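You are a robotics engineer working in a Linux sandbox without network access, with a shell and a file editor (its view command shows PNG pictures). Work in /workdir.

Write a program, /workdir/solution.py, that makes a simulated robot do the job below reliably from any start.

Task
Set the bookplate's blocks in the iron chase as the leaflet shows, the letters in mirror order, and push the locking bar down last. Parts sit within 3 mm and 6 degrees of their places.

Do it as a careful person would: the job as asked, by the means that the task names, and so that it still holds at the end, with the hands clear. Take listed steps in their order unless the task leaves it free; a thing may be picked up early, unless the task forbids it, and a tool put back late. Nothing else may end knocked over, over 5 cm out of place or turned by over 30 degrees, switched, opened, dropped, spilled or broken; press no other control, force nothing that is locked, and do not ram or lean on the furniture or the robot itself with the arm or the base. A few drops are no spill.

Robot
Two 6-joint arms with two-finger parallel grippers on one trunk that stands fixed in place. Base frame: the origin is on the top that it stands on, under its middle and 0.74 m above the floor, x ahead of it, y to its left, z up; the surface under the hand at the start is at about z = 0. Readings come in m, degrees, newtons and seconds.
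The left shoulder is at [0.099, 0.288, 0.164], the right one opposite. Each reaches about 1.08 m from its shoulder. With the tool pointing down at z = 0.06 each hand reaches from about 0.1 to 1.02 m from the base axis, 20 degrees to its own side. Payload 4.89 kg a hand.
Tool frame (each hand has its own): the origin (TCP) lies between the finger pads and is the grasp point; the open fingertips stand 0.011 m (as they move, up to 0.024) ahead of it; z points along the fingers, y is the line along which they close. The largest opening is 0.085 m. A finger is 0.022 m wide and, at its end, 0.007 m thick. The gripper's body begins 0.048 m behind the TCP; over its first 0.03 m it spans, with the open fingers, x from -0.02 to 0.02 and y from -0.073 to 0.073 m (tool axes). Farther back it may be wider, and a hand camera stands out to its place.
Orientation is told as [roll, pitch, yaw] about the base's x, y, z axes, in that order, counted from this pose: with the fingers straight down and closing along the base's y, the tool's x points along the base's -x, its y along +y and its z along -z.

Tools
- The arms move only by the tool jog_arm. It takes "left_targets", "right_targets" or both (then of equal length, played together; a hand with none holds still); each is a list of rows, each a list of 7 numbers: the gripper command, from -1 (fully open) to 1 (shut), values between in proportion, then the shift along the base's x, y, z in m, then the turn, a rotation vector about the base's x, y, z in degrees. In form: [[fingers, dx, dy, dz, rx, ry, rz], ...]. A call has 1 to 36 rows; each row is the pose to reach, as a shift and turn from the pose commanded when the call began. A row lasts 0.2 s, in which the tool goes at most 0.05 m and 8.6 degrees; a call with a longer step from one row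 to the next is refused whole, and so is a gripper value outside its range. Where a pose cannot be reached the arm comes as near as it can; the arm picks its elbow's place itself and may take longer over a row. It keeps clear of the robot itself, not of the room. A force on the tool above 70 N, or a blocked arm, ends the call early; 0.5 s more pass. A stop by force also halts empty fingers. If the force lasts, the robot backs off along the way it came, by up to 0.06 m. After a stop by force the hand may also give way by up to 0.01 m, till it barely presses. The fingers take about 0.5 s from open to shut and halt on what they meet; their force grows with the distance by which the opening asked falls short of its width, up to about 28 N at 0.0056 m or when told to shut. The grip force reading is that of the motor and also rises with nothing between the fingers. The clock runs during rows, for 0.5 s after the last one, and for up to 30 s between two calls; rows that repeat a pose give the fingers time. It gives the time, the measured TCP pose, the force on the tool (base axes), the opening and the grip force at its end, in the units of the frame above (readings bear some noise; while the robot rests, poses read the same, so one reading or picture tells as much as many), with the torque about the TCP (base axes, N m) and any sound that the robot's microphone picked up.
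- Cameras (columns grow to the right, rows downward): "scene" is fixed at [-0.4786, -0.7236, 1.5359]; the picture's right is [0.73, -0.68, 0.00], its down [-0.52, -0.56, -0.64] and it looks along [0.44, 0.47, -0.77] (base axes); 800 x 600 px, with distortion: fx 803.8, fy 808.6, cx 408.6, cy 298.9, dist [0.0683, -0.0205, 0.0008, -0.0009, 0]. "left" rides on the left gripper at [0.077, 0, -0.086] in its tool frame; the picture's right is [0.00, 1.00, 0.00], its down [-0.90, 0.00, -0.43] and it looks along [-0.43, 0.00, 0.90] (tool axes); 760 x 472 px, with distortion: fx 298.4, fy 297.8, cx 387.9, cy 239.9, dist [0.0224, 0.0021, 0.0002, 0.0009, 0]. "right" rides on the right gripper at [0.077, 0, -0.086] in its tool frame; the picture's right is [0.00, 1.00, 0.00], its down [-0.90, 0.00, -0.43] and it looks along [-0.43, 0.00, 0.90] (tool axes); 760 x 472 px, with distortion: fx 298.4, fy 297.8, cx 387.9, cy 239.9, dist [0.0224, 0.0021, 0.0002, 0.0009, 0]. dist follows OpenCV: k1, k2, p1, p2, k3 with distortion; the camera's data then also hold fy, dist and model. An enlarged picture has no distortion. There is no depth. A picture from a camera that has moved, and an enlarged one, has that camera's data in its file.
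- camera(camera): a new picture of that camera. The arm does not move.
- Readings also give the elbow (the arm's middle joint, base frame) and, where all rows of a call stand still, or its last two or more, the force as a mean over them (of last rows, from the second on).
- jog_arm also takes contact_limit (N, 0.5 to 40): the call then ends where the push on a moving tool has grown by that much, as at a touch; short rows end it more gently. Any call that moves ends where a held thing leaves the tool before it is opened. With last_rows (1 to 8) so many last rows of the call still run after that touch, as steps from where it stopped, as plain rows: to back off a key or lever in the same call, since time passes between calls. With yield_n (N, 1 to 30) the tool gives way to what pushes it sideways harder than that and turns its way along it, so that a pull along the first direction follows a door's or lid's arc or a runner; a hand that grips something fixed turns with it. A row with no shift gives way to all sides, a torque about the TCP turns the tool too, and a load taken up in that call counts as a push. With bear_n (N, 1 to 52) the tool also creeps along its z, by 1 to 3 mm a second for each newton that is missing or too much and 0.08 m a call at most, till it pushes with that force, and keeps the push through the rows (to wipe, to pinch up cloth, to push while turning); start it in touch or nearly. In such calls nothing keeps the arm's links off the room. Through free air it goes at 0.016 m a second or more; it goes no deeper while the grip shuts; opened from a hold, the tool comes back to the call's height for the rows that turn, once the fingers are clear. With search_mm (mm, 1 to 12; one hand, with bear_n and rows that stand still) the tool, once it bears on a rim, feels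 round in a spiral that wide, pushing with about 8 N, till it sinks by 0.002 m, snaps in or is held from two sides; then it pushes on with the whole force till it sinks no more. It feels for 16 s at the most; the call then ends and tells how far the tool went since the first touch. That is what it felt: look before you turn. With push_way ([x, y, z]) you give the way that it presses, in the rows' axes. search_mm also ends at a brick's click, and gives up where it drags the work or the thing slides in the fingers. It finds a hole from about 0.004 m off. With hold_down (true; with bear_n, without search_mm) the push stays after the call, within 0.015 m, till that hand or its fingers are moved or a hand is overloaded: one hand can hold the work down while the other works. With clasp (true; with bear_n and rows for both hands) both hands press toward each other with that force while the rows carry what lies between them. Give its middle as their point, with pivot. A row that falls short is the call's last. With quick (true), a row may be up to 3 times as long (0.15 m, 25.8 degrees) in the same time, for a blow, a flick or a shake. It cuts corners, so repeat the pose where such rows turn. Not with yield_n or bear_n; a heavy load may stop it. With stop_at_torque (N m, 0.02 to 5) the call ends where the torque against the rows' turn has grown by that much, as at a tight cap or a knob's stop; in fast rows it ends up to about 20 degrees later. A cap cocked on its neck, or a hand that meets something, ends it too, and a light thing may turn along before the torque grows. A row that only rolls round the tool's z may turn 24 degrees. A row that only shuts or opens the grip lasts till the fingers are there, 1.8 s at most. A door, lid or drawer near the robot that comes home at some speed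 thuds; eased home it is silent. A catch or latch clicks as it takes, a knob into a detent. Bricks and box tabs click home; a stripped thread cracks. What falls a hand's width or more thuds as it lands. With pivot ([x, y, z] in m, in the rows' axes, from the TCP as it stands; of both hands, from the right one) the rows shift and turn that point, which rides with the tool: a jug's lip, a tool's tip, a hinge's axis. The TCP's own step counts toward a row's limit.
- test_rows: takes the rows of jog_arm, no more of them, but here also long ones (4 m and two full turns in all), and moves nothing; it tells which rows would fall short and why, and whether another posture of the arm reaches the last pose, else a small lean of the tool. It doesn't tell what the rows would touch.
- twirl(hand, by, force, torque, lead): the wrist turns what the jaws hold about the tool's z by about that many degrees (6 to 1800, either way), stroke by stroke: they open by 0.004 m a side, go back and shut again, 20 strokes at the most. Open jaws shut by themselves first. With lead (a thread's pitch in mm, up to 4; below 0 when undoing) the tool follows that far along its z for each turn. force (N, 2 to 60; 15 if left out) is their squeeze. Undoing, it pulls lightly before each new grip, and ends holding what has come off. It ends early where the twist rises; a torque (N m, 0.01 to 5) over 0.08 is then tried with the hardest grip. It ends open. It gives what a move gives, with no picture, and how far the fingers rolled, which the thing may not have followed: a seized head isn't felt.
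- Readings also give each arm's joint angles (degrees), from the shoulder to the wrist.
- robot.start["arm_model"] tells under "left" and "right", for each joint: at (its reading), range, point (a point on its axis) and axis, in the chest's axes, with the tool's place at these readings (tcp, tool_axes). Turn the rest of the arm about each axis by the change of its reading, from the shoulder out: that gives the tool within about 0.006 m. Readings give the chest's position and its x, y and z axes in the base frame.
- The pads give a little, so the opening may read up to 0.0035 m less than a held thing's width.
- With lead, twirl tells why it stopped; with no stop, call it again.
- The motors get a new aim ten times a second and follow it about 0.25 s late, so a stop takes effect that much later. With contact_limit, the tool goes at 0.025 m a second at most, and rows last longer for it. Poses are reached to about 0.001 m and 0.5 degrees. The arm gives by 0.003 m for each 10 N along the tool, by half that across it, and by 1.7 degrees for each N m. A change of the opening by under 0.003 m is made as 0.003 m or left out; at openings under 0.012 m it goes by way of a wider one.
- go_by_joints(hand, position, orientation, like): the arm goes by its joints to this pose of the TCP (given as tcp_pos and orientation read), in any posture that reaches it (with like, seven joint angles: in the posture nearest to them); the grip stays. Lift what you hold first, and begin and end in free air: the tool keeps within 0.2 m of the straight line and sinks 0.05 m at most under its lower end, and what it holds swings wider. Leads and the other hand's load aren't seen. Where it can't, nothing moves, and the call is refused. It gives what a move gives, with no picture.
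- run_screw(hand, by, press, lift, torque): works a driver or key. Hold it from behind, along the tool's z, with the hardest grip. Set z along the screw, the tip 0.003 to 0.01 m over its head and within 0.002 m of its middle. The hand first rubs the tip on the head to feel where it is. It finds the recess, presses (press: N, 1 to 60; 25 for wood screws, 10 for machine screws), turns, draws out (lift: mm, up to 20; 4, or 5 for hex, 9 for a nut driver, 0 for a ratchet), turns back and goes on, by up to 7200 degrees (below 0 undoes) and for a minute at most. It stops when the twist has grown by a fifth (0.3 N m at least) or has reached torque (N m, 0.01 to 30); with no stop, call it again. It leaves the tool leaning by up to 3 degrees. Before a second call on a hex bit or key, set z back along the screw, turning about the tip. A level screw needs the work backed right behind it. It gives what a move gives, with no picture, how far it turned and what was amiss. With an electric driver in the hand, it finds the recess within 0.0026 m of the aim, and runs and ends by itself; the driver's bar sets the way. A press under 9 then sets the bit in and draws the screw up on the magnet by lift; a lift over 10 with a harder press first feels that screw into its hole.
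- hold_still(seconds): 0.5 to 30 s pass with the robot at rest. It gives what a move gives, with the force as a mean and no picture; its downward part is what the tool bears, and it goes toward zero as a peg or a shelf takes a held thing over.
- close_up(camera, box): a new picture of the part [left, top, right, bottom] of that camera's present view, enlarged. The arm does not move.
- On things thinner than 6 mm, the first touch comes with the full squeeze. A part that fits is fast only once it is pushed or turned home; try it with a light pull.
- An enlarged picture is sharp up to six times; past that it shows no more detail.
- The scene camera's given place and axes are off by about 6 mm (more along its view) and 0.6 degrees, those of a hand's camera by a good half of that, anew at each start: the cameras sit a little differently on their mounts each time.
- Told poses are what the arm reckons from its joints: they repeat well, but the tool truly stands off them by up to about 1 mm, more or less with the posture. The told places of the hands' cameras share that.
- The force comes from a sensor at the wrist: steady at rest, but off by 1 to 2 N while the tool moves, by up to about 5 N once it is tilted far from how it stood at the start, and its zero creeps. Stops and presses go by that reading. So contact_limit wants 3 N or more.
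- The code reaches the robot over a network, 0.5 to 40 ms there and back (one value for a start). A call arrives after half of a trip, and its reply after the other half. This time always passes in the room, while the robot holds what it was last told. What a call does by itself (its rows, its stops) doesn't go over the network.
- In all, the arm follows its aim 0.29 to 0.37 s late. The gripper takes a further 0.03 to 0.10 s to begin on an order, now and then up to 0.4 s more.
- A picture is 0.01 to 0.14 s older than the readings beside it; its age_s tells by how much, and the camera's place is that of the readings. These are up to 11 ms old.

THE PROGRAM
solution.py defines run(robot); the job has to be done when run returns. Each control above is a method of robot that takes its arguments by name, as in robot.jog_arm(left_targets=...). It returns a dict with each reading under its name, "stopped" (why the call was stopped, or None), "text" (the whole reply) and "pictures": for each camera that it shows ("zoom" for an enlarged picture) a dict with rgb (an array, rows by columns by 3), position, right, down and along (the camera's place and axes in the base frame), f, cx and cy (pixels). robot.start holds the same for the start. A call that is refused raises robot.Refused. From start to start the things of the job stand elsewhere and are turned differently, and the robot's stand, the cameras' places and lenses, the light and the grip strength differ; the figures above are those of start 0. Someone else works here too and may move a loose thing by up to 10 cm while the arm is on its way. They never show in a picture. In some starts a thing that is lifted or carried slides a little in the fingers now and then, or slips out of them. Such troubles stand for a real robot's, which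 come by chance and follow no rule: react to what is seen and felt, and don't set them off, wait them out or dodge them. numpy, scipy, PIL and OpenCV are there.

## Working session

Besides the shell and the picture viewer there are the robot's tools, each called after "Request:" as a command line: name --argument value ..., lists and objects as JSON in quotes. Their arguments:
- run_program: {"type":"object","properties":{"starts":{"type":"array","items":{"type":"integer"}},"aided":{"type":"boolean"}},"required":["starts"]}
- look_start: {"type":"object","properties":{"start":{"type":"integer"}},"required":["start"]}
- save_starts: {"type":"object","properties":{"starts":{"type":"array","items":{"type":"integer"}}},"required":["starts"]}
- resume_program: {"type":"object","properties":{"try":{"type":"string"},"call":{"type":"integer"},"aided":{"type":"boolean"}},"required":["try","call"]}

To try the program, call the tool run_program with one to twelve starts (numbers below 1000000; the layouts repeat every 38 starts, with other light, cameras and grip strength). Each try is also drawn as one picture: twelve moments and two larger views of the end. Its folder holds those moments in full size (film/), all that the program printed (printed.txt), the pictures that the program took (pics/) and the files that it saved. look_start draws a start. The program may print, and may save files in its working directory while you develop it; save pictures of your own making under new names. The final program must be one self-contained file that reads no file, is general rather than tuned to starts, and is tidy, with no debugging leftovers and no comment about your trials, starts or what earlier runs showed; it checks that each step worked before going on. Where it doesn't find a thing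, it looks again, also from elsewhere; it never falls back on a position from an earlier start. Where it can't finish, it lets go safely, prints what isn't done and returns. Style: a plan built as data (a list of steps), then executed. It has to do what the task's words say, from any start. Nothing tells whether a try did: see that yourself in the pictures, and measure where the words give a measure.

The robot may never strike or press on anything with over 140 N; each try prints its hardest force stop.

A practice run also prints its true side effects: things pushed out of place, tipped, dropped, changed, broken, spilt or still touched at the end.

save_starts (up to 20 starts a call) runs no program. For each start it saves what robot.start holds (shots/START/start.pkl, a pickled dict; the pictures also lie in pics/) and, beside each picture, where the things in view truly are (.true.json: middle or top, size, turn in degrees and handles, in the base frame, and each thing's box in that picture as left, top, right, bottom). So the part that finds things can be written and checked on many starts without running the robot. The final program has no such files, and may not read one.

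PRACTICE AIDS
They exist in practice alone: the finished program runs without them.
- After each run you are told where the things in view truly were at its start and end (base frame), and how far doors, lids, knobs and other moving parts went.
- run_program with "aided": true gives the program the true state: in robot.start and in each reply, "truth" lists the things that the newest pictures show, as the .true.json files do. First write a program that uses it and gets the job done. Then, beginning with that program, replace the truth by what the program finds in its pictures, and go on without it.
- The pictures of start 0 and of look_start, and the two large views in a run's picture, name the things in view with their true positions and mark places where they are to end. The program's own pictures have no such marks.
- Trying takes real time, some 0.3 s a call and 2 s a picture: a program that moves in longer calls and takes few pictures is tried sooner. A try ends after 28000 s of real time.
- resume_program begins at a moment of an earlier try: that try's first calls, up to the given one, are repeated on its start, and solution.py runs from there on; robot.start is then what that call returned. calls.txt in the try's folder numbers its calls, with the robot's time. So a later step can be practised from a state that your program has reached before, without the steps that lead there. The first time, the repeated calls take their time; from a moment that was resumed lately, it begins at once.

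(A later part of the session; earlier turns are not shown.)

```bash
cd /workdir; cat lg; ls runs | tail -20; grep -h "Trying\|not in its\|rival\|blocked\|nothing at\|Stopped\|Traceback\|reply: [^N]" runs/019_start45/printed.txt | cut -c1-250 | head -60
```

```text
#!/bin/bash
# lg RUN [from_call] [to_call]
awk -v a=${2:-0} -v b=${3:-99999} '{ if ($1 ~ /^[0-9]+$/) n=$1; if (n>=a && n<=b) print }' runs/$1/printed.txt | grep -v "reply: None | the\|reply: None | \(left\|right\)\|joints allow.*None\|test:\|force on the tool changed\|reply: None" | cut -c1-${W:-150} | grep -v '^ *$'
017_start32
018_start0
018_start1
018_start10
018_start20
018_start25
018_start3
018_start5
019_start40
019_start42
019_start44
019_start45
019_start46
019_start47
019_start49
019_start50
019_start51
019_start52
019_start53
019_start54
 419  639    reply: stopped in row 5 (left hand): the held thing left the tool; the commanded pose is now the measured one |  | {'left_tcp_pos': [0.3654, 0.1843, 0.0903], 'left_finger_gap': 0.0, 'right_tcp_pos': [-0.282, -0.7278, 0.4996], 'right_fing
Trying again: stopped in row 5 (left hand): the held thing left the tool; the commanded pose is now the measured one
 448  682 nothing at [  20.  -163.8   16. ]
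 448  682 nothing at [ 39.6 -15.4  16. ]
Trying again: there is no clear way
Trying again: there is no clear way
Trying again: there is no clear way
Trying again: there is no clear way
Trying again: there is no clear way
Trying again: there is no clear way
Trying again: there is no clear way
Trying again: there is no clear way
Trying again: there is no clear way
Trying again: there is no clear way
Trying again: there is no clear way
Trying again: there is no clear way
Stopped: the attempts to slide X are used up
Stopped: there is no clear way
```

```bash
cd /workdir; wc -l src/*.py; cat src/l_job.py
```

```text
   172 src/a_base.py
   245 src/b_arm.py
   133 src/d_fit.py
   192 src/e_shapes.py
   229 src/f_find.py
   223 src/g_room.py
   319 src/h_bench.py
    40 src/i_plan.py
   101 src/j_grips.py
   217 src/k_handle.py
   351 src/l_job.py
    56 src/x_collect.py
    58 src/x_debug.py
     4 src/x_prep.py
     9 src/x_resume.py
    21 src/x_util.py
  2370 total


# ----------------------------------------------------------------------------------------------
# The job
# ----------------------------------------------------------------------------------------------

class Compositor(Handler):
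    """Carries out the plan. Offsets from a block's place are in mm, along the chase's axes."""

    # -- bringing a block to the chase ----------------------------------------------------------

    def fetch(self, part, step):
        """Picks a part up in the way that its setting needs. Returns whether that was possible."""
        block, solids = part.block, self.solids(but=part)
        if block is not step.block or not part.upright or not part.flat and block.colour == BROWN:
            return False
        poses = [part.pose @ Pose(R=turn(Z, half)) for half in ((0, 180) if block.two_way else (0,))]
        for arm in self.arms_for(part.pose.p)[::-1 if self.upsets % 3 == 2 else 1]:
            ways = []
            for grip in setting_grips(block):
                there = self.chase @ step.place @ grip.tool
                q_there = self.approach(arm, there.shifted(Z * 20 * MM), grip.width, [self.leaflet])[1]
                if q_there is None or abs(q_there[5]) > math.radians(168):
                    continue
                for pose in poses:
                    opening, q = self.approach(arm, pose @ grip.tool, grip.width, solids)
                    if opening:
                        cost = abs(q_there[5] - q[5]) - opening / MM / 5 + 2 * self.whim()
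                        ways.append((cost, grip, pose, opening))
            for _, grip, pose, opening in sorted(ways, key=lambda way: way[0]):
                legs = self.way_down(arm, pose @ grip.tool, opening)
                if legs:
                    part.pose = pose
                    self.pick(arm, part, grip, legs)
                    return True
        return False

    def tool_for(self, step, u=0.0, v=0.0, up=0.0, dip=0.0):
        """The tool pose with the held block off its place, its right end lower than its left by dip."""
        off = Pose(np.array([u, v, up]) * MM, turn(Y, math.degrees(dip * MM / 2 / step.block.half[0])))
        return self.chase @ step.place @ off @ self.hold.seat.inv()

    def offset(self, step):
        return (self.chase @ step.place).inv()(self.hold.pose.p) / MM

    def carry_over(self, step):
        """Brings the held block near its place, where no other wood shows behind it."""
        hold = self.hold
        wood = [solid for part in self.parts for solid in solids_of(part)] + self.boards + [Chase.label(self.chase)]
        outline = hold.seat(block_balls(hold.block, Pose())[:, :3] * (1 + 3 * MM / hold.block.half))
        outline = outline[outline[:, 0] > -25 * MM]

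        def clutter(tool):
            eye = tool(CAMERA.p)
            rays = tool(outline) - eye
            behind = np.array([eye + rays * (z - eye[2]) / rays[:, 2:] for z in (0.004, 0.012, 0.018, 0.025)])
            return np.mean(np.min([solid.distance(behind) for solid in wood], axis=(0, 1)) < 2 * MM)

        offsets = [(-5, -4)] if hold.block.rims else itertools.product(range(-65, 26, 15), range(-64, 0, 10))
        tools = [(300 * clutter(self.tool_for(step, u, v, 34)) + math.hypot(u, v), self.tool_for(step, u, v, 34))
                 for u, v in offsets]
        for _, tool in sorted(tools, key=lambda option: option[0])[:12]:
            legs = self.way_to(hold.arm, tool, hold.load, beyond=[self.tool_for(step)])
            if legs:
                return self.follow(hold.arm, legs)
        raise Trouble("there is no clear way to the chase")

    def check_chase(self):
        """Looks past the held block at the chase. One view tells its turn well, but not its place."""
        held = np.c_[self.hold.arm.pose(self.hold.load[:, :3]), np.full(len(self.hold.load), 8 * MM)]
        pose, fit = self.measure_chase([self.snap(self.hold.arm, self.chase.p, 0.5, held)])
        if fit > 0.55:
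            moved = np.linalg.norm(pose.p - self.chase.p) > 5 * MM
            self.chase = Pose(pose.p if moved else self.chase.p, pose.R)
        elif fit < 0.25 and self.upsets < 2:
            raise Trouble("the chase is no longer where it was")

    def check_hold(self):
        """Measures how the block sits across the fingers; how deep it sits is felt later."""
        hold, block = self.hold, self.hold.block
        far_end = carried(hold.arm.pose, np.array([[-75, 0, -5, 50]]) * MM)
        view = self.snap(hold.arm, hold.pose.p, 2.6 * block.radius, far_end)
        closing = np.abs(hold.seat.R[1]) > 0.7
        leeway = np.r_[np.where(closing, 0.5, 4) * MM,
                       np.where(closing, 10, [0.02, 0.02, 3 if block.name == "bar" else 0.7])]
        pose = fit_pose(block, hold.pose, [view], np.array([3, 2.5, 2]) * MM, leeway)[0]
        seen = fitted(block, pose, [view], leeway=leeway)
        off = hold.pose.inv() @ seen.pose
        debug('in hand', block.name, off.p / MM, np.degrees(rotvec(off.R)), '%.2f/%.2f' % (seen.fit, seen.likeness))
        if seen.fit > 0.4:
            hold.seat = hold.seat @ Pose(off.p * [1, 1, 0], turn(Z, off.yaw))
        elif seen.likeness < 0.2 and self.upsets < 2:
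            raise Trouble(f"the {block.name} block has slid in the fingers")

    # -- setting it -----------------------------------------------------------------------------

    def bump(self, step, way, back, beyond=6):
        """Moves the held block along one of the chase's axes until it touches, and a little back."""
        arm, along = self.hold.arm, self.chase.R @ way
        for _ in range(2):
            touched = arm.feel(arm.pose.shifted(along * (beyond - self.offset(step) @ way) * MM))
            debug('  bump', way, touched, self.offset(step), arm.force)
            if not touched:
                arm.move(arm.pose.shifted(-along * (beyond + 2) * MM), 3 * MM)
                raise Trouble(f"the {step.block.name} block met nothing at its place")
            if self.offset(step) @ way > -2.5:
                break
        if back:
            arm.move(arm.pose.shifted(-along * back * MM))

    def lower(self, step, up, pace=2 * MM):
        """Lowers the held block to a height over the chase's floor."""
        arm = self.hold.arm
        if arm.feel(arm.pose.shifted(Z * (up - self.offset(step)[2]) * MM), pace):
            debug('  blocked', self.offset(step), arm.force)
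            if self.offset(step)[2] > 8:
                raise Trouble(f"something is in the way of the {step.block.name} block")
            arm.move(arm.pose.shifted(Z * 1.5 * MM))

    def bring_down(self, step, u, v, up):
        self.hold.arm.move(self.tool_for(step, u, v, 32))
        self.lower(step, up)

    def slide_in(self, step):
        """Sets a block against its right neighbour and the row before it."""
        if step.way == "drop":
            self.bring_down(step, -5, -4, 15)
            self.bump(step, X, back=0.6)
            self.lower(step, 3, 1 * MM)
        else:
            self.bring_down(step, -6, -4, 3)
            self.bump(step, X, back=0.15)
        self.bump(step, Y, back=0.15)
        self.bump(step, -Z, back=0)
        self.let_go(8 * MM)

    def dip_in(self, step, high, limit):
        """Brings a full-length part in from a height: right end first and up to the wall, then level."""
        def seesaw(ends, limit):
            u, v, _ = self.offset(step)
            return self.hold.arm.play([self.tool_for(step, u, v, (left + right) / 2, left - right)
                                       for left, right in ends], contact_limit=limit)

        if seesaw(np.linspace((high, high), (high, 5.5), 12), 4):
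            debug('  dip blocked', self.offset(step))
            raise Trouble(f"something is in the way of the {step.block.name} block")
        self.bump(step, X, back=0.4)
        blocked = seesaw(np.linspace((high, 5.5), (5.5, 5.5), 14), limit)
        debug('  levelled', blocked, self.offset(step), 'tilt %.1f' % self.hold.pose.tilt, self.hold.arm.force)

    def lay_strip(self, step):
        """Lays the strip in with room for the fingers, then pushes it up to the ornaments."""
        arm = self.hold.arm
        self.bring_down(step, -7, -15, 19)
        self.dip_in(step, 19, limit=4)
        self.lower(step, 3, 1 * MM)
        self.bump(step, -Z, back=0)
        if self.offset(step)[2] > 3.5:
            raise Trouble("the strip doesn't reach the floor")
        self.let_go(8 * MM)
        self.push_strip(arm, step)

    def push_strip(self, arm, step):
        """Pushes the strip to the head with both fingers, wide apart."""
        arm.fingers, ahead = -0.8, self.chase.R[:, 1]
        tips = step.place.p - Y * (step.block.half[1] + PAD_HALF_WIDTH) - Z * 3.5 * MM
        for closing in (X, -X):
            tool = self.chase @ Grip.at(tips, closing, -Z, 0.9 * FULL_OPENING).tool
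            behind = tool.shifted(-ahead * 22 * MM)
            legs = self.way_to(arm, behind.shifted(Z * 32 * MM), beyond=[behind, tool])
            if legs:
                self.follow(arm, legs)
                if arm.feel(behind, 2 * MM):
                    raise Trouble("the fingers can't get behind the strip")
                arm.feel(tool.shifted(-ahead * 3 * MM), 1.5 * MM)
                touched = arm.feel(tool.shifted(ahead * 4 * MM))
                debug('  pushed', touched, (self.chase.R.T @ (arm.pose.p - tool.p)) / MM, arm.force)
                arm.move(arm.pose.shifted(-ahead * 3 * MM))
                arm.rise(HOVER)
                return
        raise Trouble("the strip is out of reach")

    def fit_bar(self, step):
        """Brings the bar in along the letters, as far as it goes without force."""
        arm = self.hold.arm
        self.bring_down(step, -4, -4, 15)
        touched = arm.feel(self.tool_for(step, -4, 1.2, 15), limit=4)
        debug('  beside', touched, self.offset(step), arm.force)
        self.dip_in(step, 15, limit=6)
        touched = arm.feel(self.tool_for(step, *self.offset(step)[:2], 4), limit=6)
        debug('  down', touched, self.offset(step), arm.force)
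        if self.offset(step)[2] > 9:
            raise Trouble("the bar doesn't enter its channel")
        self.let_go(16 * MM)

    def insert(self, step):
        self.carry_over(step)
        self.check_chase()
        self.check_hold()
        {"slide": self.slide_in, "drop": self.slide_in, "lay": self.lay_strip, "fit": self.fit_bar}[step.way](step)

    def press_bar(self, step):
        """Pushes the bar down by its knob. Returns the arm, and how far the bar still stands proud."""
        knob = (self.chase @ step.place)(Z * step.block.top)
        for arm in sorted(self.arms, key=lambda arm: arm in self.parked):
            for yaw in heading(-arm.pose.R[:, 0]) + np.array([0, 90, -90, 180]):
                tool = Pose(knob + Z * tip_lead(0), turn(Z, yaw) @ TOOL_DOWN)
                self.use(arm).fingers = 1.0
                legs = self.way_to(arm, tool.shifted(Z * 25 * MM), beyond=[tool])
                if legs:
                    self.follow(arm, legs)
                    arm.open_to(0)
                    if not arm.feel(tool.shifted(-Z * 3 * MM), 1 * MM, limit=4):
                        raise Trouble("the bar's knob isn't under the fingers")
                    debug('  knob at', (arm.pose.p - tool.p) / MM)
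                    if arm.pose.p[2] - tool.p[2] > 10 * MM:
                        arm.rise(HOVER)
                        return arm, 10
                    return arm, (arm.press(50).p[2] - tool.p[2]) / MM
        raise Trouble("the bar's knob is out of reach")

    # -- checking -------------------------------------------------------------------------------

    def reading(self, step, views):
        """The step's block as it shows about its place, or None; and whether it sits there."""
        place = self.chase @ step.place
        part = read_face(step.block, place, views, 8)
        (u, v, up), spin = place.inv()(part.pose.p) / MM, wrap(part.pose.yaw - place.yaw)
        sits = part.likeness > 0.33 and abs(u) < 3.5 and -2.5 < v < 4.5 and up < 1 and abs(spin) < 5
        if sits and step.block.rims and step not in self.done:
            rivals = [read_face(block, place @ Pose(R=turn(Z, half)), views, 4).likeness
                      for block in map(BLOCKS.get, FAMILIES[family_of(step.block)]) if block.rims for half in (0, 180)]
            if max(rivals) > part.likeness + 0.08:
                debug('  rival', step.block.name, part.likeness, np.array(rivals) * 100)
                return None, False
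        if sits != (step in self.done):
            debug('  proof', sits, step.block.name, np.array([u, v, up, spin]), 'like %.2f' % part.likeness)
        part.pose = part.pose.shifted(-place.R[:, 1] * max(0, v) * MM)  # the row before stops it there
        part.score, part.flat = 1.0, True
        return (part if part.likeness > 0.4 else None), sits

    def proofread(self, arm, expected):
        """Notes which steps are done: those up to the first block that is out of place."""
        steps = [step for step in PLAN if step.way != "press"]
        arm.fingers, views, readings = -1.0, [], {}
        for azimuth in (0, 90):
            views = self.view_pair(arm, self.chase.p + Z * 0.02, 0.22, self.chase.yaw + azimuth, 14, views)
            pose, fit = self.measure_chase(views) if views else (None, 0)
            if fit < 0.5:
                raise Trouble("the chase is no longer where it was")
            self.chase = pose
            for count, step in enumerate(steps):
                if count >= expected and not all(sits for _, sits in readings.values()):
                    break
                if not readings.get(step, (None, False))[1]:
                    readings[step] = self.reading(step, views[-2:])
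            done = list(itertools.takewhile(lambda step: readings.get(step, (None, False))[1], steps))
            if len(done) >= min(expected, len(steps)):
                break
        self.done = done
        read = {step: part for step, (part, sits) in readings.items() if part or sits}
        self.loose = [other for other in self.loose if all(
            np.linalg.norm(other.pose.p - (self.chase @ step.place).p) > 10 * MM for step in read)]
        self.loose += [part for step, part in read.items() if step not in done]
        if len(done) < min(expected, len(steps)):
            print(f"The {steps[len(done)].block.name} block is not in its place.")

    def take_bearings(self):
        """Empties the hands and finds out how everything stands."""
        self.clear_hands()
        views = self.survey()
        for arm in sorted(self.arms, key=lambda arm: arm in self.parked):
            if not arm.calibrated:
                self.calibrate(arm)
        self.proofread(next(arm for arm in self.arms if arm not in self.parked), len(self.done))
        self.take_stock(views)

    # -- the steps in their order ---------------------------------------------------------------

    def advance(self, step):
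        """Does a step, or one move that brings it nearer."""
        if step.way == "press":
            arm, proud = self.press_bar(step)
            debug('  proud', proud)
            self.proofread(arm, len(self.done))
            if self.done == PLAN[:-1] and proud < 2:
                self.done.append(step)
            elif self.done == PLAN[:-1] and proud > 6:
                self.loose.append(Part(step.block, self.chase @ self.done.pop().place.shifted(Z * proud * MM), 1.0))
            return
        part = self.find(step.block)
        strays = [other for other in self.loose if other is not part and self.in_chase(other.corners).any()]
        if strays:
            self.make_handy(min(strays, key=lambda other: (other.snags, self.chase.inv()(other.pose.p)[0])))
        elif step.way == "lay" and part.flat and np.all(np.abs(
                (self.chase @ step.place).inv()(part.corners)) < step.block.half + np.array([4, 19, 3]) * MM):
            arm = self.use(self.arms_for(part.pose.p)[self.upsets % 2])
            self.loose.remove(part)
            self.push_strip(arm, step)
            self.proofread(arm, len(self.done) + 1)
        elif self.fetch(part, step):
            arm = self.hold.arm
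            self.insert(step)
            self.proofread(arm, len(self.done) + 1)
        else:
            self.make_handy(part)

    def carry_out(self):
        """Works until all steps are done, or until one has used up its attempts."""
        for arm in self.arms:
            arm.rise(max(0.01, 0.34 - arm.pose.p[2]))
            arm.move(arm.pose.shifted(X * min(0.0, 0.55 - arm.pose.p[0])))
        attempts, upsets, unsure = collections.Counter(), collections.Counter(), True
        while self.done != PLAN:
            step = PLAN[len(self.done)]
            attempts[step] += 1
            self.upsets = upsets[step]
            if attempts[step] > 14:
                raise Trouble(f"the attempts to {step} are used up")
            try:
                if unsure:
                    self.take_bearings()
                else:
                    self.advance(step)
                unsure = False
            except Trouble as trouble:
                print(f"Trying again: {trouble}")
                upsets[step] += 1
                unsure = True

    def withdraw(self):
        """Lets go of what is held, and takes the hands away."""
        try:
            self.clear_hands()
        except Trouble:
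            if self.hold:
                self.hold.arm.feel(self.hold.arm.pose.shifted(-Z * self.hold.pose.p[2]), 2 * MM)
                self.let_go(8 * MM)
        for arm in self.arms:
            self.park(arm)


def run(robot):
    compositor = Compositor(robot)
    for task in (compositor.carry_out, compositor.withdraw):
        try:
            task()
        except Trouble as trouble:
            print(f"Stopped: {trouble}")
    todo = PLAN[len(compositor.done):]
    print("Not done: " + ", ".join(map(str, todo)) if todo else "All blocks are set and the bar is locked.")
```

```bash
cd /workdir; cat src/a_base.py src/b_arm.py
```

```text
import collections
import functools
import itertools
import math
from dataclasses import dataclass

import cv2
import numpy as np
from scipy import ndimage
from scipy.spatial.distance import cdist
from scipy.spatial.transform import Rotation

MM = 0.001
X, Y, Z = np.eye(3)
TOOL_DOWN = np.diag([-1.0, 1.0, -1.0])


class Trouble(Exception):
    """A step did not work."""


class OutOfReach(Trouble):
    """The arm stopped short of a pose."""


# ----------------------------------------------------------------------------------------------
# Geometry
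# ----------------------------------------------------------------------------------------------

def unit(v):
    return np.asarray(v, float) / np.linalg.norm(v)


def turn(axis, degrees):
    """Rotation matrix about an axis."""
    return cv2.Rodrigues(unit(axis) * math.radians(degrees))[0]


def rotvec(matrix):
    return Rotation.from_matrix(matrix).as_rotvec()


def angle_between(a, b):
    return math.degrees(math.acos(np.clip(unit(a) @ unit(b), -1, 1)))


def turning(a, b):
    """The shortest rotation that takes direction a to direction b."""
    axis = np.cross(a, b)
    return turn(axis if np.linalg.norm(axis) > 1e-9 else np.cross(a, [1, 0, 0.1]), angle_between(a, b))


def compass(degrees):
    return np.array([math.cos(math.radians(degrees)), math.sin(math.radians(degrees)), 0])


def heading(v):
    return math.degrees(math.atan2(v[1], v[0]))


def wrap(degrees, period=360):
    return (degrees + period / 2) % period - period / 2


def ramp(values, zero, one):
    return np.clip((values - zero) / (one - zero), 0, 1)


class Pose:
    """A rigid placement: position p and axes R (as columns)."""

    def __init__(self, p=(0, 0, 0), R=None):
        self.p = np.array(p, float)
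        self.R = np.eye(3) if R is None else np.array(R, float)

    def __matmul__(self, other):
        return Pose(self.R @ other.p + self.p, self.R @ other.R)

    def __call__(self, points):
        return np.asarray(points) @ self.R.T + self.p

    def inv(self):
        return Pose(-self.R.T @ self.p, self.R.T)

    def shifted(self, by):
        return Pose(self.p + by, self.R)

    def nudged(self, step):
        """Moved by a shift and a rotation vector, both in its own axes."""
        return self @ Pose(step[:3], cv2.Rodrigues(np.array(step[3:6], float))[0])

    def degrees_to(self, other):
        return math.degrees(np.linalg.norm(rotvec(other.R @ self.R.T)))

    def between(self, other, share):
        spin = cv2.Rodrigues(rotvec(other.R @ self.R.T) * share)[0]
        return Pose(self.p + (other.p - self.p) * share, spin @ self.R)

    @property
    def yaw(self):
        return heading(self.R[:, 0])

    @property
    def tilt(self):
        return angle_between(self.R[:, 2], Z)


class Chain:
    """Forward and inverse kinematics of one arm, from the robot's own arm model."""

    JOINTS = [0, 1, 3, 4, 5, 6]

    def __init__(self, start, side):
        model = start["arm_model"][side]
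        chest = Pose(start["chest position"], np.array(start["chest axes"]).T)
        self.home = np.radians(model["at"])[self.JOINTS]
        self.range = np.radians(model["range"])[self.JOINTS]
        self.points = chest(model["point"])[self.JOINTS]
        self.axes = np.array([unit(chest.R @ model["axis"][j]) for j in self.JOINTS])
        axes = Rotation.from_matrix(np.array(model["tool_axes"]).T).as_matrix()
        self.tool = chest @ Pose(model["tcp"], axes)
        self.base = self.points[0] * [1, 1, 0]

    def forward(self, q):
        """The tool's pose, and a point and the axis of every joint."""
        R, t, points, axes = np.eye(3), np.zeros(3), [], []
        for point, axis, angle in zip(self.points, self.axes, q - self.home):
            points.append(R @ point + t)
            axes.append(R @ axis)
            R = R @ cv2.Rodrigues(axis * angle)[0]
            t = points[-1] - R @ point
        return Pose(t, R) @ self.tool, np.array(points), np.array(axes)

    def balls(self, q):
        """The links as balls (x, y, z, radius): those at the base, and those that reach out."""
        tool, (hub, shoulder, elbow, wrist, bend, flange), _ = self.forward(q)
        knuckle = flange - 0.1 * tool.R[:, 2]

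        def link(a, b, radius, count):
            return np.c_[np.linspace(a, b, count), np.full(count, radius)]

        return (np.r_[link(self.base + 0.01 * Z, hub + 0.02 * Z, 0.066, 6), link(hub, shoulder, 0.063, 4),
                      link(shoulder, elbow + shoulder - hub, 0.056, 9)],
                np.r_[link(elbow, wrist, 0.05, 7), link(wrist, bend, 0.055, 3),
                      link(bend, knuckle, 0.055, 3), link(knuckle, flange, 0.046, 3)])

    def solve(self, goal, near=None):
        """Joint angles for a tool pose, in the arm's usual posture or near a given one."""
        if near is None:
            q = self.home.copy()
            swing = wrap(heading(goal.p - self.base) - heading(self.tool.p - self.base))
            q[0] += math.radians(swing) * self.axes[0][2]
            pose, _, axes = self.forward(q)
            roll = rotvec(goal.R @ pose.R.T) @ axes[5]
            q[5] += roll
        else:
            q = near.copy()
        for _ in range(40):
            pose, points, axes = self.forward(q)
            error = np.r_[goal.p - pose.p, 0.3 * rotvec(goal.R @ pose.R.T)]
            if np.linalg.norm(error) < 2e-5:
                break
            jacobian = np.c_[np.cross(axes, pose.p - points), 0.3 * axes].T
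            step = np.linalg.solve(jacobian.T @ jacobian + 1e-5 * np.eye(6), jacobian.T @ error)
            q += step * min(1.0, 0.5 / np.abs(step).max())
        else:
            return None
        if near is None:
            q[5] = math.radians(wrap(math.degrees(q[5])))
        spare = np.radians([2, 2, 8, 3, 3, 3])
        inside = np.all(q > self.range[:, 0] + spare) and np.all(q < self.range[:, 1] - spare)
        return q if inside and math.sin(q[4]) > (0.4 if near is None else 0.1) else None


# ----------------------------------------------------------------------------------------------
# Arms and their cameras
# ----------------------------------------------------------------------------------------------

FULL_OPENING = 85 * MM
PAD_HALF_WIDTH = 11 * MM
CAMERA = Pose([0.077, 0, -0.086], np.array([[0, 1, 0], unit([-0.903, 0, -0.43]),
                                            unit([-0.43, 0, 0.903])]).T)
SIGHT = unit([-0.14, 0, 0.99])  # a line of sight, in tool axes, that passes clear of the fingers
CAMERA_BALLS = np.array([[80, 0, -94, 30], [52, 0, -115, 22]]) * MM


def tip_lead(gap):
    """How far the fingertips stand ahead of the TCP at an opening."""
    return np.interp(gap / MM, [0, 17, 34, 38, 55, 85], [23.9, 24.3, 23.2, 22.9, 20.2, 10.9]) * MM


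def gripper_balls(gap):
    """The gripper as balls (x, y, z, radius) in the tool's frame."""
    inner, tip = gap / MM / 2, tip_lead(gap) / MM
    finger = [(x, inner + y, tip - z, 0.3)
              for x in (-11, -5.5, 0, 5.5, 11) for y in (0.5, 7) for z in (0, 9, 20)]
    finger += [(x, inner + 3.5, tip - z, 4.5) for x in (-7, 0, 7) for z in range(4, 36, 7)]
    finger += [(0, inner + 14, tip - 42, 14), (0, inner + 17, tip - 58, 15),
               (0, 40, -76, 22), (0, 12, -70, 22)]
    body = [(0, 0, -100, 40), (0, 0, -130, 42)]
    return np.r_[finger, np.array(finger) * [1, -1, 1, 1], body] * MM


def carried(pose, balls):
    return np.c_[pose(balls[:, :3]), balls[:, 3]]


def screened(eye, points, balls):
    """Whether any of the balls lies between the eye and each point."""
    rays, centres = np.reshape(points, (-1, 3)) - eye, balls[:, :3] - eye
    lengths = np.linalg.norm(rays, axis=1, keepdims=True)
    ahead = rays / lengths @ centres.T
    nearest = np.clip(ahead, 0, lengths)
    apart = np.sum(centres ** 2, axis=1) - 2 * nearest * ahead + nearest ** 2
    return np.any(apart < balls[:, 3] ** 2, axis=1).reshape(np.shape(points)[:-1])


FELT_HUE = np.array([0.92, 1.18, 0.965])
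BURNT_WOOD = np.array([290, 245, 165])  # stands in for what is overexposed


def white_balance(rgb):
    """Gains that give the green felt in a wide view its true hue."""
    red, green, blue = np.moveaxis(rgb + 1.0, 2, 0)
    felt = (green > 1.1 * red) & (green > 1.1 * blue)
    gains = FELT_HUE / np.median(rgb[felt] / green[felt, None], axis=0)
    return gains / gains.mean()


class View:
    """An undistorted picture with the place of the hand camera that took it."""

    def __init__(self, picture, arm, screens):
        if arm.gains is None:
            arm.gains = white_balance(picture["rgb"])
        rgb = np.float32(picture["rgb"])
        self.burnt = ramp(cv2.blur(rgb, (3, 3))[..., :2].min(axis=2, keepdims=True), 228, 246)
        self.rgb = np.float32(rgb * arm.gains * (1 - self.burnt) + BURNT_WOOD * self.burnt)
        self.f = picture["f"]
        self.centre = np.array([picture["cx"], picture["cy"]], float)
        axes = np.array([picture["right"], picture["down"], picture["along"]]).T
        self.told = Pose(picture["position"], Rotation.from_matrix(axes).as_matrix())
        self.arm, self.screens = arm, screens

    @property
    def pose(self):
        return self.told @ self.arm.mount_error

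    def evidence(self):
        return colour_evidence(self.rgb) * (1 - self.burnt) + np.float32([0.6, 0, 0, 0.4]) * self.burnt

    def project(self, points):
        local = self.pose.inv()(points)
        return local[..., :2] / np.maximum(local[..., 2:], 1e-3) * self.f + self.centre

    def scale(self, point):
        """Pixels a metre at a point."""
        return self.f / max(0.02, self.pose.inv()(point)[2])

    def frames(self, points, border=0):
        at = self.project(points)
        size = np.array(self.rgb.shape[1::-1])
        return np.all((at > border) & (at < size - 1 - border), axis=-1)

    def sees(self, points, border=0):
        """Whether points lie in the picture and aren't hidden by the robot."""
        seen = self.frames(points, border)
        seen[seen] = ~screened(self.pose.p, points[seen], self.screens)
        return seen


class Arm:
    """One arm: its readings, its moves and its camera."""

    def __init__(self, robot, side):
        self.robot, self.side = robot, side
        self.sign = 1 if side == "left" else -1
        self.chain = Chain(robot.start, side)
        self.lens = robot.start["pictures"][side]
        self.mount_error, self.calibrated, self.gains = Pose(), False, None
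        self.fingers = -1.0
        self.read(robot.start)

    def read(self, reply):
        axes = Rotation.from_euler("xyz", reply[self.side + "_orientation"], degrees=True)
        self.pose = Pose(reply[self.side + "_tcp_pos"], axes.as_matrix() @ TOOL_DOWN)
        self.q = np.radians(reply[self.side + "_joint angles"])[Chain.JOINTS]
        self.gap = reply[self.side + "_finger_gap"]
        self.force = np.array(reply[self.side + "_wrist_force"])

    def rows(self, poses):
        """Rows for a list of poses; the turn runs on smoothly beyond half a turn."""
        rows, last = [], np.zeros(3)
        for pose in poses:
            spin = np.degrees(rotvec(pose.R @ self.pose.R.T))
            if spin.any():
                spin = min((spin + k * 360 * unit(spin) for k in (-1, 0, 1)),
                           key=lambda s: np.linalg.norm(s - last))
            last = spin
            rows.append([float(v) for v in (self.fingers, *(pose.p - self.pose.p), *spin)])
        return {self.side + "_targets": rows}

    def jog(self, poses, **options):
        """One call of jog_arm. Returns why it was stopped, if it was."""
        try:
            reply = self.robot.jog_arm(**self.rows(poses), **options)
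        except self.robot.Refused as refusal:
            raise Trouble(f"a move was refused: {refusal}") from refusal
        self.read(reply)
        return reply["stopped"]

    def play(self, poses, **options):
        """Runs through the poses, one a row. Returns whether a touch ended the move."""
        while poses:
            poses = self.line(self.pose, poses[0])[:-1] + poses
            count = 1
            while count < min(35, len(poses)) and self.pose.degrees_to(poses[count]) < 170:
                count += 1
            stopped = self.jog(poses[:count] + [poses[count - 1]], **options)
            if stopped:
                if "contact_limit" in options and "force on the tool changed" in stopped:
                    return True
                raise Trouble(stopped)
            if np.linalg.norm(self.pose.p - poses[count - 1].p) > 6 * MM and not options:
                raise OutOfReach("the arm fell short")
            poses = poses[count:]
        return False

    def can_follow(self, poses):
        """Asks the robot whether every pose along a way is in reach."""
        picks = np.unique(np.round(np.linspace(0, len(poses) - 1, 36)).astype(int))
        try:
            text = self.robot.test_rows(**self.rows([poses[k] for k in picks]))["text"]
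        except self.robot.Refused:
            return False
        return "fall short" not in text

    def move(self, goal, step=0.04):
        """Goes in a straight line."""
        self.play(self.line(self.pose, goal, step))

    def feel(self, goal, step=0.5 * MM, limit=3):
        """Goes in a straight line until it touches something. Returns whether it did."""
        return self.play(self.line(self.pose, goal, step), contact_limit=limit)

    def rise(self, by):
        """Lifts the tool; on a slant where the robot's own body is in the way."""
        try:
            self.move(self.pose.shifted(Z * by), 12 * MM)
        except OutOfReach:
            outward = unit((self.pose.p - self.chain.base) * [1, 1, 0])
            goals = (self.pose.shifted(way * 0.06) for way in (-self.pose.R[:, 2], unit(outward + Z)))
            goal = next((goal for goal in goals if self.can_follow(self.line(self.pose, goal, 5 * MM))), None)
            if goal is None:
                raise
            self.move(goal, 12 * MM)

    def press(self, force):
        """Pushes down on what the tool touches, and lifts off. Returns the lowest pose."""
        self.jog([self.pose] * 20, bear_n=force)
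        lowest = self.pose
        debug('  pressed', force, 'tip z %.1f' % ((lowest.p[2] - tip_lead(0)) / MM), lowest.p / MM, self.force)
        self.jog(self.line(lowest, lowest.shifted(Z * 0.04), 4 * MM))
        debug('  lifted', (self.pose.p - lowest.p) / MM)
        return lowest

    def open_to(self, gap):
        self.fingers = float(np.clip(1 - 2 * gap / FULL_OPENING, -1, 1))
        self.play([self.pose] * 2)

    @staticmethod
    def line(start, goal, step=0.04):
        """Poses along a straight line."""
        count = max(1, math.ceil(max(np.linalg.norm(goal.p - start.p) / max(step, 1e-6),
                                     start.degrees_to(goal) / 8.3)))
        return [start.between(goal, k / count) for k in range(1, count + 1)]

    def sweep(self, start, q_start, goal, q_goal):
        """Poses and joint angles along a line in the joints, at evenly changing height."""
        count = 1
        while True:
            shares = np.linspace(0, 1, count + 1)
            angles = [q_start + s * (q_goal - q_start) for s in shares]
            poses = [self.chain.forward(q)[0] for q in angles]
            off_start, off_goal = start.p - poses[0].p, goal.p - poses[-1].p
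            for s, pose in zip(shares, poses):
                pose.p += off_start * (1 - s) + off_goal * s
                pose.p[2] = start.p[2] * (1 - s) + goal.p[2] * s
            poses[0], poses[-1] = start, goal
            longest = max(max(np.linalg.norm(a.p - b.p) / 0.039, a.degrees_to(b) / 8)
                          for a, b in zip(poses, poses[1:]))
            if longest <= 1:
                return poses[1:], angles[1:]
            count = max(count + 1, int(count * longest))

    @staticmethod
    def looking(target, eye, yaw):
        """The tool pose that puts the camera at eye, with the target in clear sight."""
        axes = turn(Z, yaw) @ TOOL_DOWN
        axes = turning(axes @ SIGHT, np.asarray(target) - eye) @ axes
        return Pose(eye - axes @ CAMERA.p, axes)

    def picture(self, target, span, screens):
        """An enlarged picture about a point, at least span high there."""
        local = (self.pose @ CAMERA).inv()(target)
        height, width = self.lens["rgb"].shape[:2]
        f = self.lens["f"]
        middle = local[:2] / local[2] * f + [self.lens["cx"], self.lens["cy"]]
        stretch = np.linalg.norm(local) / local[2]
        half = np.clip(span / 2 * f / local[2] * stretch, height / 12, height / 2)
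        half = np.array([half * width / height, half])
        middle = np.clip(middle, half, [width, height] - half)
        box = [int(round(v)) for v in (*(middle - half), *(middle + half))]
        reply = self.robot.close_up(camera=self.side, box=box)
        return View(reply["pictures"]["zoom"], self,
                    np.r_[screens, carried(self.pose, gripper_balls(self.gap))])
```

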